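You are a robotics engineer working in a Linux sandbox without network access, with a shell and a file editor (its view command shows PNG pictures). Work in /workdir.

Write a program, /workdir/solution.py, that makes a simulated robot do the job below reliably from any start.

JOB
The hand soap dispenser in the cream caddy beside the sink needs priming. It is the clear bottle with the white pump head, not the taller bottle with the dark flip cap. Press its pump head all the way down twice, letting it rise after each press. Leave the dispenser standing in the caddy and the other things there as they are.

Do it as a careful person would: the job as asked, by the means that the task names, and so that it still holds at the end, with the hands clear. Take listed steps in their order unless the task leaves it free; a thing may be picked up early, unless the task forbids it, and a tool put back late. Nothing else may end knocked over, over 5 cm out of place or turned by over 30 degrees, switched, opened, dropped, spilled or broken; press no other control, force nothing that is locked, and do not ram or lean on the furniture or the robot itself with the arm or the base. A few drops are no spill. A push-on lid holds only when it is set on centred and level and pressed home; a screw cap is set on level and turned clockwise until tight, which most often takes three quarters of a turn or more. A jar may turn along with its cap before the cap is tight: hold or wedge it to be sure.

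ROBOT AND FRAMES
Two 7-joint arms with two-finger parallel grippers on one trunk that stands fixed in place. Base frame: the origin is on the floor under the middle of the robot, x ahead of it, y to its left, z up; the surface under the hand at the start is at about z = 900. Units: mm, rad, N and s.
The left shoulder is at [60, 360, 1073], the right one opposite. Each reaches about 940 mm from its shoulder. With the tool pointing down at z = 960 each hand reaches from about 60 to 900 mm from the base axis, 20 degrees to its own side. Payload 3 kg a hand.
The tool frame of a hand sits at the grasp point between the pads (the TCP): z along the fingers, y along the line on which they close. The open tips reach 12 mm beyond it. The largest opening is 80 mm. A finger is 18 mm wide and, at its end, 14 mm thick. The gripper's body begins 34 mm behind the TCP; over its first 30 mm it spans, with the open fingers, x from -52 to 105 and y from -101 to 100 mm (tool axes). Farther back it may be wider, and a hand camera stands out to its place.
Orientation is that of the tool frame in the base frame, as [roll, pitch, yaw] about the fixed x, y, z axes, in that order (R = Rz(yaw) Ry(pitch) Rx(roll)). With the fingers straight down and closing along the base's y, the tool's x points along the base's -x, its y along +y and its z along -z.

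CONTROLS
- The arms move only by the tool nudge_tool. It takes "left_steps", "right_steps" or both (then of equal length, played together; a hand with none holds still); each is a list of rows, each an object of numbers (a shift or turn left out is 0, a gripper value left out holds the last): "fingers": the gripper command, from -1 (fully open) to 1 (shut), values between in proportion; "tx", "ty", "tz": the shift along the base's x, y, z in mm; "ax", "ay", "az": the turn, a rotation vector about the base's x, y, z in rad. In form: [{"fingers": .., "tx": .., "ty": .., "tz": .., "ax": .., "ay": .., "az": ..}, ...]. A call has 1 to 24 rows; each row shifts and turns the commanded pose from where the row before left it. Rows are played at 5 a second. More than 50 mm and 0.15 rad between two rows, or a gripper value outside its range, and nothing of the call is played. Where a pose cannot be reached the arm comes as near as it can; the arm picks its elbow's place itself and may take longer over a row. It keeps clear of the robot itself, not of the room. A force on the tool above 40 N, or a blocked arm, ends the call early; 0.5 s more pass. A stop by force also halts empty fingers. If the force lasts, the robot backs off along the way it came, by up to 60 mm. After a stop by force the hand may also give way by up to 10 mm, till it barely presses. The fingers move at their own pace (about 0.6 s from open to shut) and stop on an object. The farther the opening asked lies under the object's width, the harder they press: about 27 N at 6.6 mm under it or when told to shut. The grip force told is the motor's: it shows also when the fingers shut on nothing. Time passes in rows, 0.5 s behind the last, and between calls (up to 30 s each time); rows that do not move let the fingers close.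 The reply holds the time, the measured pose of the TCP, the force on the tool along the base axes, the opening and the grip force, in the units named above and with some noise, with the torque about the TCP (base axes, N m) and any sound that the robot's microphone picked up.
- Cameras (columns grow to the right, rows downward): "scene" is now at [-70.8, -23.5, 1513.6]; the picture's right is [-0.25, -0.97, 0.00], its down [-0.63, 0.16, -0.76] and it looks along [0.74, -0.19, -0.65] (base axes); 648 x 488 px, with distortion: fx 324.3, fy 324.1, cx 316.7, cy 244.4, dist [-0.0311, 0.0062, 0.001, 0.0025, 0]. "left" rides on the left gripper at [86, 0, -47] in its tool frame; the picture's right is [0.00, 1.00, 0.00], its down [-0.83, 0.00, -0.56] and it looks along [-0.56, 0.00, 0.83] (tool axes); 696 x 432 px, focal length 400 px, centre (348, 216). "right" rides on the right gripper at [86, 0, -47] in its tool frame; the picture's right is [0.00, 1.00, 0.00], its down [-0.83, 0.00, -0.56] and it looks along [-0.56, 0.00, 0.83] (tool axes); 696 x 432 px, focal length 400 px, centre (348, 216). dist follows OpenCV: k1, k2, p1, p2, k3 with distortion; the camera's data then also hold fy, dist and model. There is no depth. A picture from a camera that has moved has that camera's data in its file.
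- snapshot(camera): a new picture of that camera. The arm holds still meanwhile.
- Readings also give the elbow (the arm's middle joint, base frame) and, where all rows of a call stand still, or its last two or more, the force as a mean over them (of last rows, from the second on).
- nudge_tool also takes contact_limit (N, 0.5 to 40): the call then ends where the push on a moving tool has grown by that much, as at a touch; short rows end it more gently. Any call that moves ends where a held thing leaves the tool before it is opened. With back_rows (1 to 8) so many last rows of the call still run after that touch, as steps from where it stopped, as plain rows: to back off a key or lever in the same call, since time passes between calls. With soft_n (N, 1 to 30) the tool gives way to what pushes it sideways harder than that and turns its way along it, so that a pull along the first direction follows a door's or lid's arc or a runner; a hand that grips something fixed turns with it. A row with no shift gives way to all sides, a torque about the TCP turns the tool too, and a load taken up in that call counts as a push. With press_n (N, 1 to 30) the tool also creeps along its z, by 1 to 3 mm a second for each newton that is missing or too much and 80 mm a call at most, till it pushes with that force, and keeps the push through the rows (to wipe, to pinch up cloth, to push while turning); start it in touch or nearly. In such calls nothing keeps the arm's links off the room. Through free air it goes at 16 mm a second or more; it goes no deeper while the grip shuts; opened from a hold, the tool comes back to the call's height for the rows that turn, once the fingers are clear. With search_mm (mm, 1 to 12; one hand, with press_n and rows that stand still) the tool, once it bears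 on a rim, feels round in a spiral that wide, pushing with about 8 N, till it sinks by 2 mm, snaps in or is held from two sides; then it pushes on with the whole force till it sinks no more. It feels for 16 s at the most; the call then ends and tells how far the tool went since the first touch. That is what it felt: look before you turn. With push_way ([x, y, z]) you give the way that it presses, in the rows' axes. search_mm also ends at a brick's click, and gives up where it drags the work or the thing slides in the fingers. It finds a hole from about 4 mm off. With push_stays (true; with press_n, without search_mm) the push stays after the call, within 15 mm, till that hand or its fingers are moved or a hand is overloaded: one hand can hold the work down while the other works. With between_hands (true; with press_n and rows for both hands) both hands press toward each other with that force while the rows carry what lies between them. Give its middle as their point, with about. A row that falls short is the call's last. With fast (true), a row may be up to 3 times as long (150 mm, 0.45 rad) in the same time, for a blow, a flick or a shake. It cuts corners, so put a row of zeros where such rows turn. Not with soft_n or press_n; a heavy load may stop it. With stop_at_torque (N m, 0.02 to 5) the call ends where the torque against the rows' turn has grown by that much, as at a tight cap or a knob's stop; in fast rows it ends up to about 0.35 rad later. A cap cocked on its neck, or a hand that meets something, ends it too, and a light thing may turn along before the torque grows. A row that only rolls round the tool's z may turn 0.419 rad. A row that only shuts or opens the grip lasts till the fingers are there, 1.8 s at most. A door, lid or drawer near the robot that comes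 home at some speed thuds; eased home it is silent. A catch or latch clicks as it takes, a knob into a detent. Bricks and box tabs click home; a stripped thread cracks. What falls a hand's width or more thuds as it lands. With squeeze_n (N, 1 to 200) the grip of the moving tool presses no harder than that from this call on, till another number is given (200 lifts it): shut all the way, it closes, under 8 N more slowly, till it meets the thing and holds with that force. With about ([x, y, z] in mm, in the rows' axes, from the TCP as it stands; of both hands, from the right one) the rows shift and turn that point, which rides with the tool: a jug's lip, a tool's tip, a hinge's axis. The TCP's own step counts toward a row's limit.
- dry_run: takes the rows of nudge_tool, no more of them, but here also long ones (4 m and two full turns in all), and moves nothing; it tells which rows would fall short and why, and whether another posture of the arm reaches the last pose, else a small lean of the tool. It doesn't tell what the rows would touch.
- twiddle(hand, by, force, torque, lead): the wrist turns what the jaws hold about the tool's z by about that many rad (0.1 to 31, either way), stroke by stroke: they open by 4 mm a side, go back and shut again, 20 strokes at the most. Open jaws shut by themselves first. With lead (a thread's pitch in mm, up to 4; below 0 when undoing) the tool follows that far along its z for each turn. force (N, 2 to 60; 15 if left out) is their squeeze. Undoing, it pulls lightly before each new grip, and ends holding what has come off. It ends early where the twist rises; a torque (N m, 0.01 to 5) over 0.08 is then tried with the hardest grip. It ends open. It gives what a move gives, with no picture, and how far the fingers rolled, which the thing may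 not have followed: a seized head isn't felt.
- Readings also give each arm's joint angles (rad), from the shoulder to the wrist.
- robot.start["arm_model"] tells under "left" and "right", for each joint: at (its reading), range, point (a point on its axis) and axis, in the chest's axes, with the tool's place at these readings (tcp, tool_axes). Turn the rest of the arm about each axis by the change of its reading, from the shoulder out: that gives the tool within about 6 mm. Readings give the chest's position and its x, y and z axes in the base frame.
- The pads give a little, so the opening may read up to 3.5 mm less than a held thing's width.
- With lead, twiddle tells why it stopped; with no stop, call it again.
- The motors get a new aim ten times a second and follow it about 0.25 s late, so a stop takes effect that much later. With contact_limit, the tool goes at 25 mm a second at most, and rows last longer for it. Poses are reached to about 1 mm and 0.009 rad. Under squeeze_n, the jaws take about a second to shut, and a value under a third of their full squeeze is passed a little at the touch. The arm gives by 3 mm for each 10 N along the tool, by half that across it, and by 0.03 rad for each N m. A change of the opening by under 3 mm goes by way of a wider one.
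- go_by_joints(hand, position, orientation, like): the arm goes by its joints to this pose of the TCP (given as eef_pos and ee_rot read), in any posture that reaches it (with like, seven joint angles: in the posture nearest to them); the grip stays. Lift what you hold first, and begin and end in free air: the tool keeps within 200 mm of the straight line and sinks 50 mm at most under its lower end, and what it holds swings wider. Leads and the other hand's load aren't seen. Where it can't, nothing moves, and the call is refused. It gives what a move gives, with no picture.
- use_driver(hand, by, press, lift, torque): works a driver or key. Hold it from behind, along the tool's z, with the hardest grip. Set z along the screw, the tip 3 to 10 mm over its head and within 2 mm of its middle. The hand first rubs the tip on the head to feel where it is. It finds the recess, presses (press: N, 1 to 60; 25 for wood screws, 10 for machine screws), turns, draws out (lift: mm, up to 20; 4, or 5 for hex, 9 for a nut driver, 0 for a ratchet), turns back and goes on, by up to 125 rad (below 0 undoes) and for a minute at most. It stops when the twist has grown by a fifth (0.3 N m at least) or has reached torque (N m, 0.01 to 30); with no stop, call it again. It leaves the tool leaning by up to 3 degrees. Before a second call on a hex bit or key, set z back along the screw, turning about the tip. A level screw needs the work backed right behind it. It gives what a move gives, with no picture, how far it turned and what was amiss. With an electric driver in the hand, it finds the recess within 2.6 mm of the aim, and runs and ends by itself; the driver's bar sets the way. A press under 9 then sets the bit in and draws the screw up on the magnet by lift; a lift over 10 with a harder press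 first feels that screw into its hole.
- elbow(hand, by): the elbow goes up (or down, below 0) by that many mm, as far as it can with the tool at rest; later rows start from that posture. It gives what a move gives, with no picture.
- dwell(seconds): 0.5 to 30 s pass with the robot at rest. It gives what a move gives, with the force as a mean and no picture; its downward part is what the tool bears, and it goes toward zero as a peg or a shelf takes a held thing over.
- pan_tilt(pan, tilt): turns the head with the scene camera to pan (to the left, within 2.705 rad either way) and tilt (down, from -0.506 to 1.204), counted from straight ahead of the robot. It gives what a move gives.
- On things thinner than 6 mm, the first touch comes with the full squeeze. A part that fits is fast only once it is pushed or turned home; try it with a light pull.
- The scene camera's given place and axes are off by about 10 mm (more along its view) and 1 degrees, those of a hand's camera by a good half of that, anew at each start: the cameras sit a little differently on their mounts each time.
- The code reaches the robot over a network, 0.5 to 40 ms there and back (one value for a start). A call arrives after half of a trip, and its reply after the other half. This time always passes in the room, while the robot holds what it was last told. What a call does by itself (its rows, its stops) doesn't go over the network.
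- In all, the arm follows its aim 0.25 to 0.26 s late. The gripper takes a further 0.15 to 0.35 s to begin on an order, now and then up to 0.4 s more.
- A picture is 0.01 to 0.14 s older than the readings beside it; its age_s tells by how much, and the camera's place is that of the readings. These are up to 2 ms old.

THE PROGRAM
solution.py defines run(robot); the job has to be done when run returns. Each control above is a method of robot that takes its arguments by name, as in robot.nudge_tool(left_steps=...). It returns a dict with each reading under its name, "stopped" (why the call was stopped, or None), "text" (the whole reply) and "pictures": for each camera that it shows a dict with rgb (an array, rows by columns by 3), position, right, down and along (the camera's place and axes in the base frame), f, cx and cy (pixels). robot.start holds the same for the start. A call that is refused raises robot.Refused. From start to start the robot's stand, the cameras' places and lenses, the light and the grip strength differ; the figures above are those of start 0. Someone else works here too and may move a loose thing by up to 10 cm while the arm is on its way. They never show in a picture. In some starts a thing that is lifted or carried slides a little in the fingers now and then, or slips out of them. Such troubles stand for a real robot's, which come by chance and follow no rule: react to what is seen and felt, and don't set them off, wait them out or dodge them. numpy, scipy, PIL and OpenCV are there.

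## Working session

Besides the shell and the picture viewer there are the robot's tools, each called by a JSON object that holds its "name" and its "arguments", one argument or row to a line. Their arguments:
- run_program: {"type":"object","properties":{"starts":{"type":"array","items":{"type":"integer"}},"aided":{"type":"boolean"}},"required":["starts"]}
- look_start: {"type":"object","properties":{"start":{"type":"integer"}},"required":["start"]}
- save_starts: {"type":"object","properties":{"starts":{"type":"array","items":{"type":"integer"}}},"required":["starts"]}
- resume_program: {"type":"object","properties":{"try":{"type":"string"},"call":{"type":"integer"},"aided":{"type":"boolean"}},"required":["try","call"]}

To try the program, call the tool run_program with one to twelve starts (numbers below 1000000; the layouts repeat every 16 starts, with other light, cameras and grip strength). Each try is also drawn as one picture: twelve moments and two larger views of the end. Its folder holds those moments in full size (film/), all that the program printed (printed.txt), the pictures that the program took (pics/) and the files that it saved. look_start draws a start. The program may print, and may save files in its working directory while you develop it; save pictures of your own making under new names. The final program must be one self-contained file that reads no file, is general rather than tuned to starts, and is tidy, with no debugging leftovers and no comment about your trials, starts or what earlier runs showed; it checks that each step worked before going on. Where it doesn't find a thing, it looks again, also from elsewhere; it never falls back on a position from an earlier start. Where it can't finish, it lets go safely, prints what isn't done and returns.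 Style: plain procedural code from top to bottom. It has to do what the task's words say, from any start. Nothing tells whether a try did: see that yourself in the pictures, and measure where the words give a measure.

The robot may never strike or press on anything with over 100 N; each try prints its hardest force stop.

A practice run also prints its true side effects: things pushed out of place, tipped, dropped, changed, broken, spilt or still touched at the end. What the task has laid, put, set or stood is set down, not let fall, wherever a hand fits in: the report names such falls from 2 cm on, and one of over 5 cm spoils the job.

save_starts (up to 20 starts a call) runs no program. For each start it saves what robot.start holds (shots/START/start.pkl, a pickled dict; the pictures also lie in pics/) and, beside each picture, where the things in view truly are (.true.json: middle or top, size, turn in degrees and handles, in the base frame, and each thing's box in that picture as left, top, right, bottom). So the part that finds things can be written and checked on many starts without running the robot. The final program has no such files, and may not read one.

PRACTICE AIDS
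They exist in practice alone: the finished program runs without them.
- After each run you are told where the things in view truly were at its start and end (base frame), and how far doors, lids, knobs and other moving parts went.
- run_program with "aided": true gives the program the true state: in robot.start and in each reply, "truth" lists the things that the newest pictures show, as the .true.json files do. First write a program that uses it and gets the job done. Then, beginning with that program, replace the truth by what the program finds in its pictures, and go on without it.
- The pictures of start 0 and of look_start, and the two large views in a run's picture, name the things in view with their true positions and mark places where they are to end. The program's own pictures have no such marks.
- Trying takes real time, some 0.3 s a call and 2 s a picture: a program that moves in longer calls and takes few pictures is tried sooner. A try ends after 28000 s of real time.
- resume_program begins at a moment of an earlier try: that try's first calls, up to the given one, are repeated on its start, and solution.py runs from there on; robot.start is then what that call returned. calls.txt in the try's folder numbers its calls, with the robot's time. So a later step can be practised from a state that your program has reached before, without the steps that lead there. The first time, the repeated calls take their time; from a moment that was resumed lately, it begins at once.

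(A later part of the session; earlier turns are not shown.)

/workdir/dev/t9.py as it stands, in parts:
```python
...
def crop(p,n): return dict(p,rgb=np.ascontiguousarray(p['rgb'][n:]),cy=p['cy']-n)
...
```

```bash
cd /workdir; cmp solution.py runs/014_start24000/solution.py && echo same; python dev/margins.py runs/014_* | cut -c1-150; python - <<'E'
from PIL import Image, ImageDraw
import glob
ds=sorted(glob.glob('runs/014_*'))
w,h=200,160
M=Image.new('RGB',(w*6,h*6))
for i,d in enumerate(ds):
    ims=[Image.open(f).convert('RGB').crop((30,70,430,390)) for f in sorted(glob.glob(d+'/pics/*_right.png'))[-2:]]
    f=Image.open(d+'/film.png').convert('RGB');ims.append(f.crop((1060,420,1250,572)))
    for j,im in enumerate(ims):
        im=im.resize((w,h));ImageDraw.Draw(im).text((3,3),f'{d[14:]} '+['after 1','after 2','end'][j],fill='red')
        M.paste(im,(w*(3*(i%2)+j),h*(i//2)))
M.save('dev/a.png')
E
```

```text
same
014_start104005  cad[-64  11] n65 w0.37 c0.38 cap0.56 err[-0.9  0.5  0. ] st0.37 stcap0.43(0.20) up 0.41/0.37/+0.0 0.42/0.34/+0.0 0.40/0.38/+0.0
014_start120006  cad[-118    7] n83 w0.32 c0.34 cap0.55 err[-0.2 -0.1 -0.5] st0.37 stcap0.47(0.17) up 0.40/0.43/+0.0 0.41/0.45/+0.0 0.42/0.45/+0.0
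014_start136007  cad[-72  30] n82 w0.37 c0.37 cap0.54 err[-0.6  1.7 -2. ] st0.35 stcap0.49(0.23) up 0.41/0.40/+0.0 0.42/0.42/+0.0 0.40/0.39/+0.5
014_start152009  cad[-35   4] n67 w0.38 c0.39 cap0.55 err[-0.  -0.8  0. ] st0.40 stcap0.43(0.20) up 0.38/0.36/+0.5 0.37/0.38/+0.5 0.38/0.37/+0.5
014_start168012  cad[-71  12] n97 w0.39 c0.39 cap0.54 err[-0.1 -0.4  0. ] st0.38 stcap0.47(0.19) up 0.40/0.33/+0.5 0.41/0.31/-1.0 0.40/0.31/-2.0
014_start184014  cad[-37   3] n66 w0.37 c0.38 cap0.57 err[-1.3 -0.1  0. ] st0.37 stcap0.49(0.24) up 0.41/0.37/+0.0 0.40/0.36/+0.5 0.41/0.35/+0.5
014_start200015  cad[-100   20] n115 w0.29 c0.30 cap0.57 err[-0.2  0.7  0.5] st0.34 stcap0.41(0.23) up 0.44/0.34/+0.5 0.43/0.33/+0.0 0.43/0.35/-2.5
014_start24000   cad[-76   3] n89 w0.39 c0.39 cap0.55 err[-0.7 -1.4 -1.5] st0.33 stcap0.44(0.23) up 0.41/0.38/+0.0 0.41/0.40/-0.5 0.42/0.37/-0.5
014_start40001   cad[-68  12] n76 w0.38 c0.39 cap0.57 err[-0.2 -1.5  1. ] st0.36 stcap0.51(0.22) up 0.40/0.40/+0.5 0.39/0.43/+0.0 0.38/0.42/-1.0
014_start56002   cad[-79  10] n71 w0.39 c0.39 cap0.57 err[-0.6  1.  -1.5] st0.36 stcap0.52(0.17) up 0.42/0.40/+0.5 0.41/0.40/+0.5 0.40/0.35/-0.5
014_start72003   cad[-66  13] n76 w0.38 c0.38 cap0.55 err[-0.4  0.1  1.5] st0.37 stcap0.45(0.18) up 0.39/0.44/+0.5 0.39/0.43/+0.5 0.40/0.43/+0.5
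014_start88004   cad[-104   12] n95 w0.34 c0.35 cap0.55 err[-0.7 -0.6 -1.5] st0.36 stcap0.48(0.21) up 0.41/0.41/+1.0 0.41/0.39/+0.5 0.39/0.40/+0.5
```

View /workdir/dev/a.png

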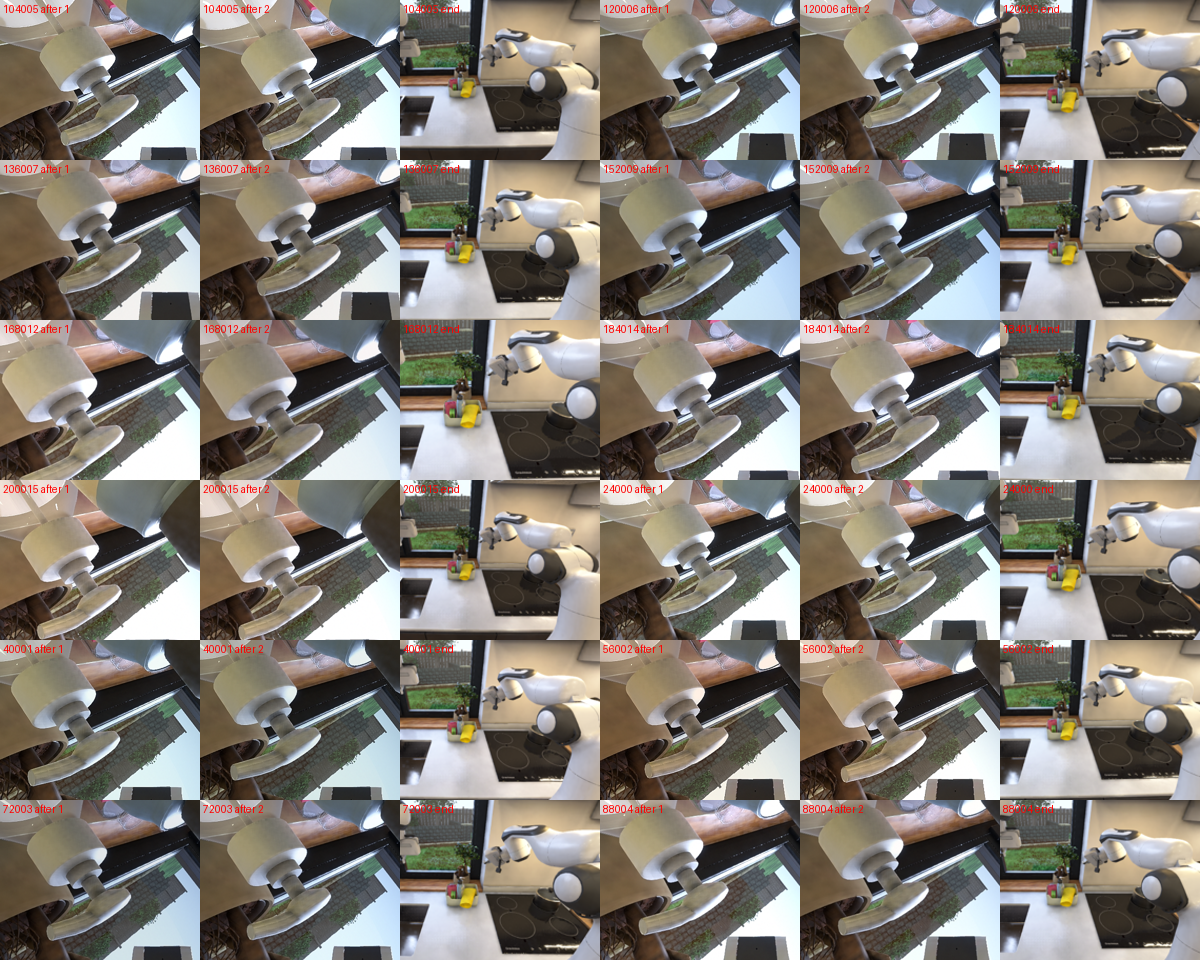

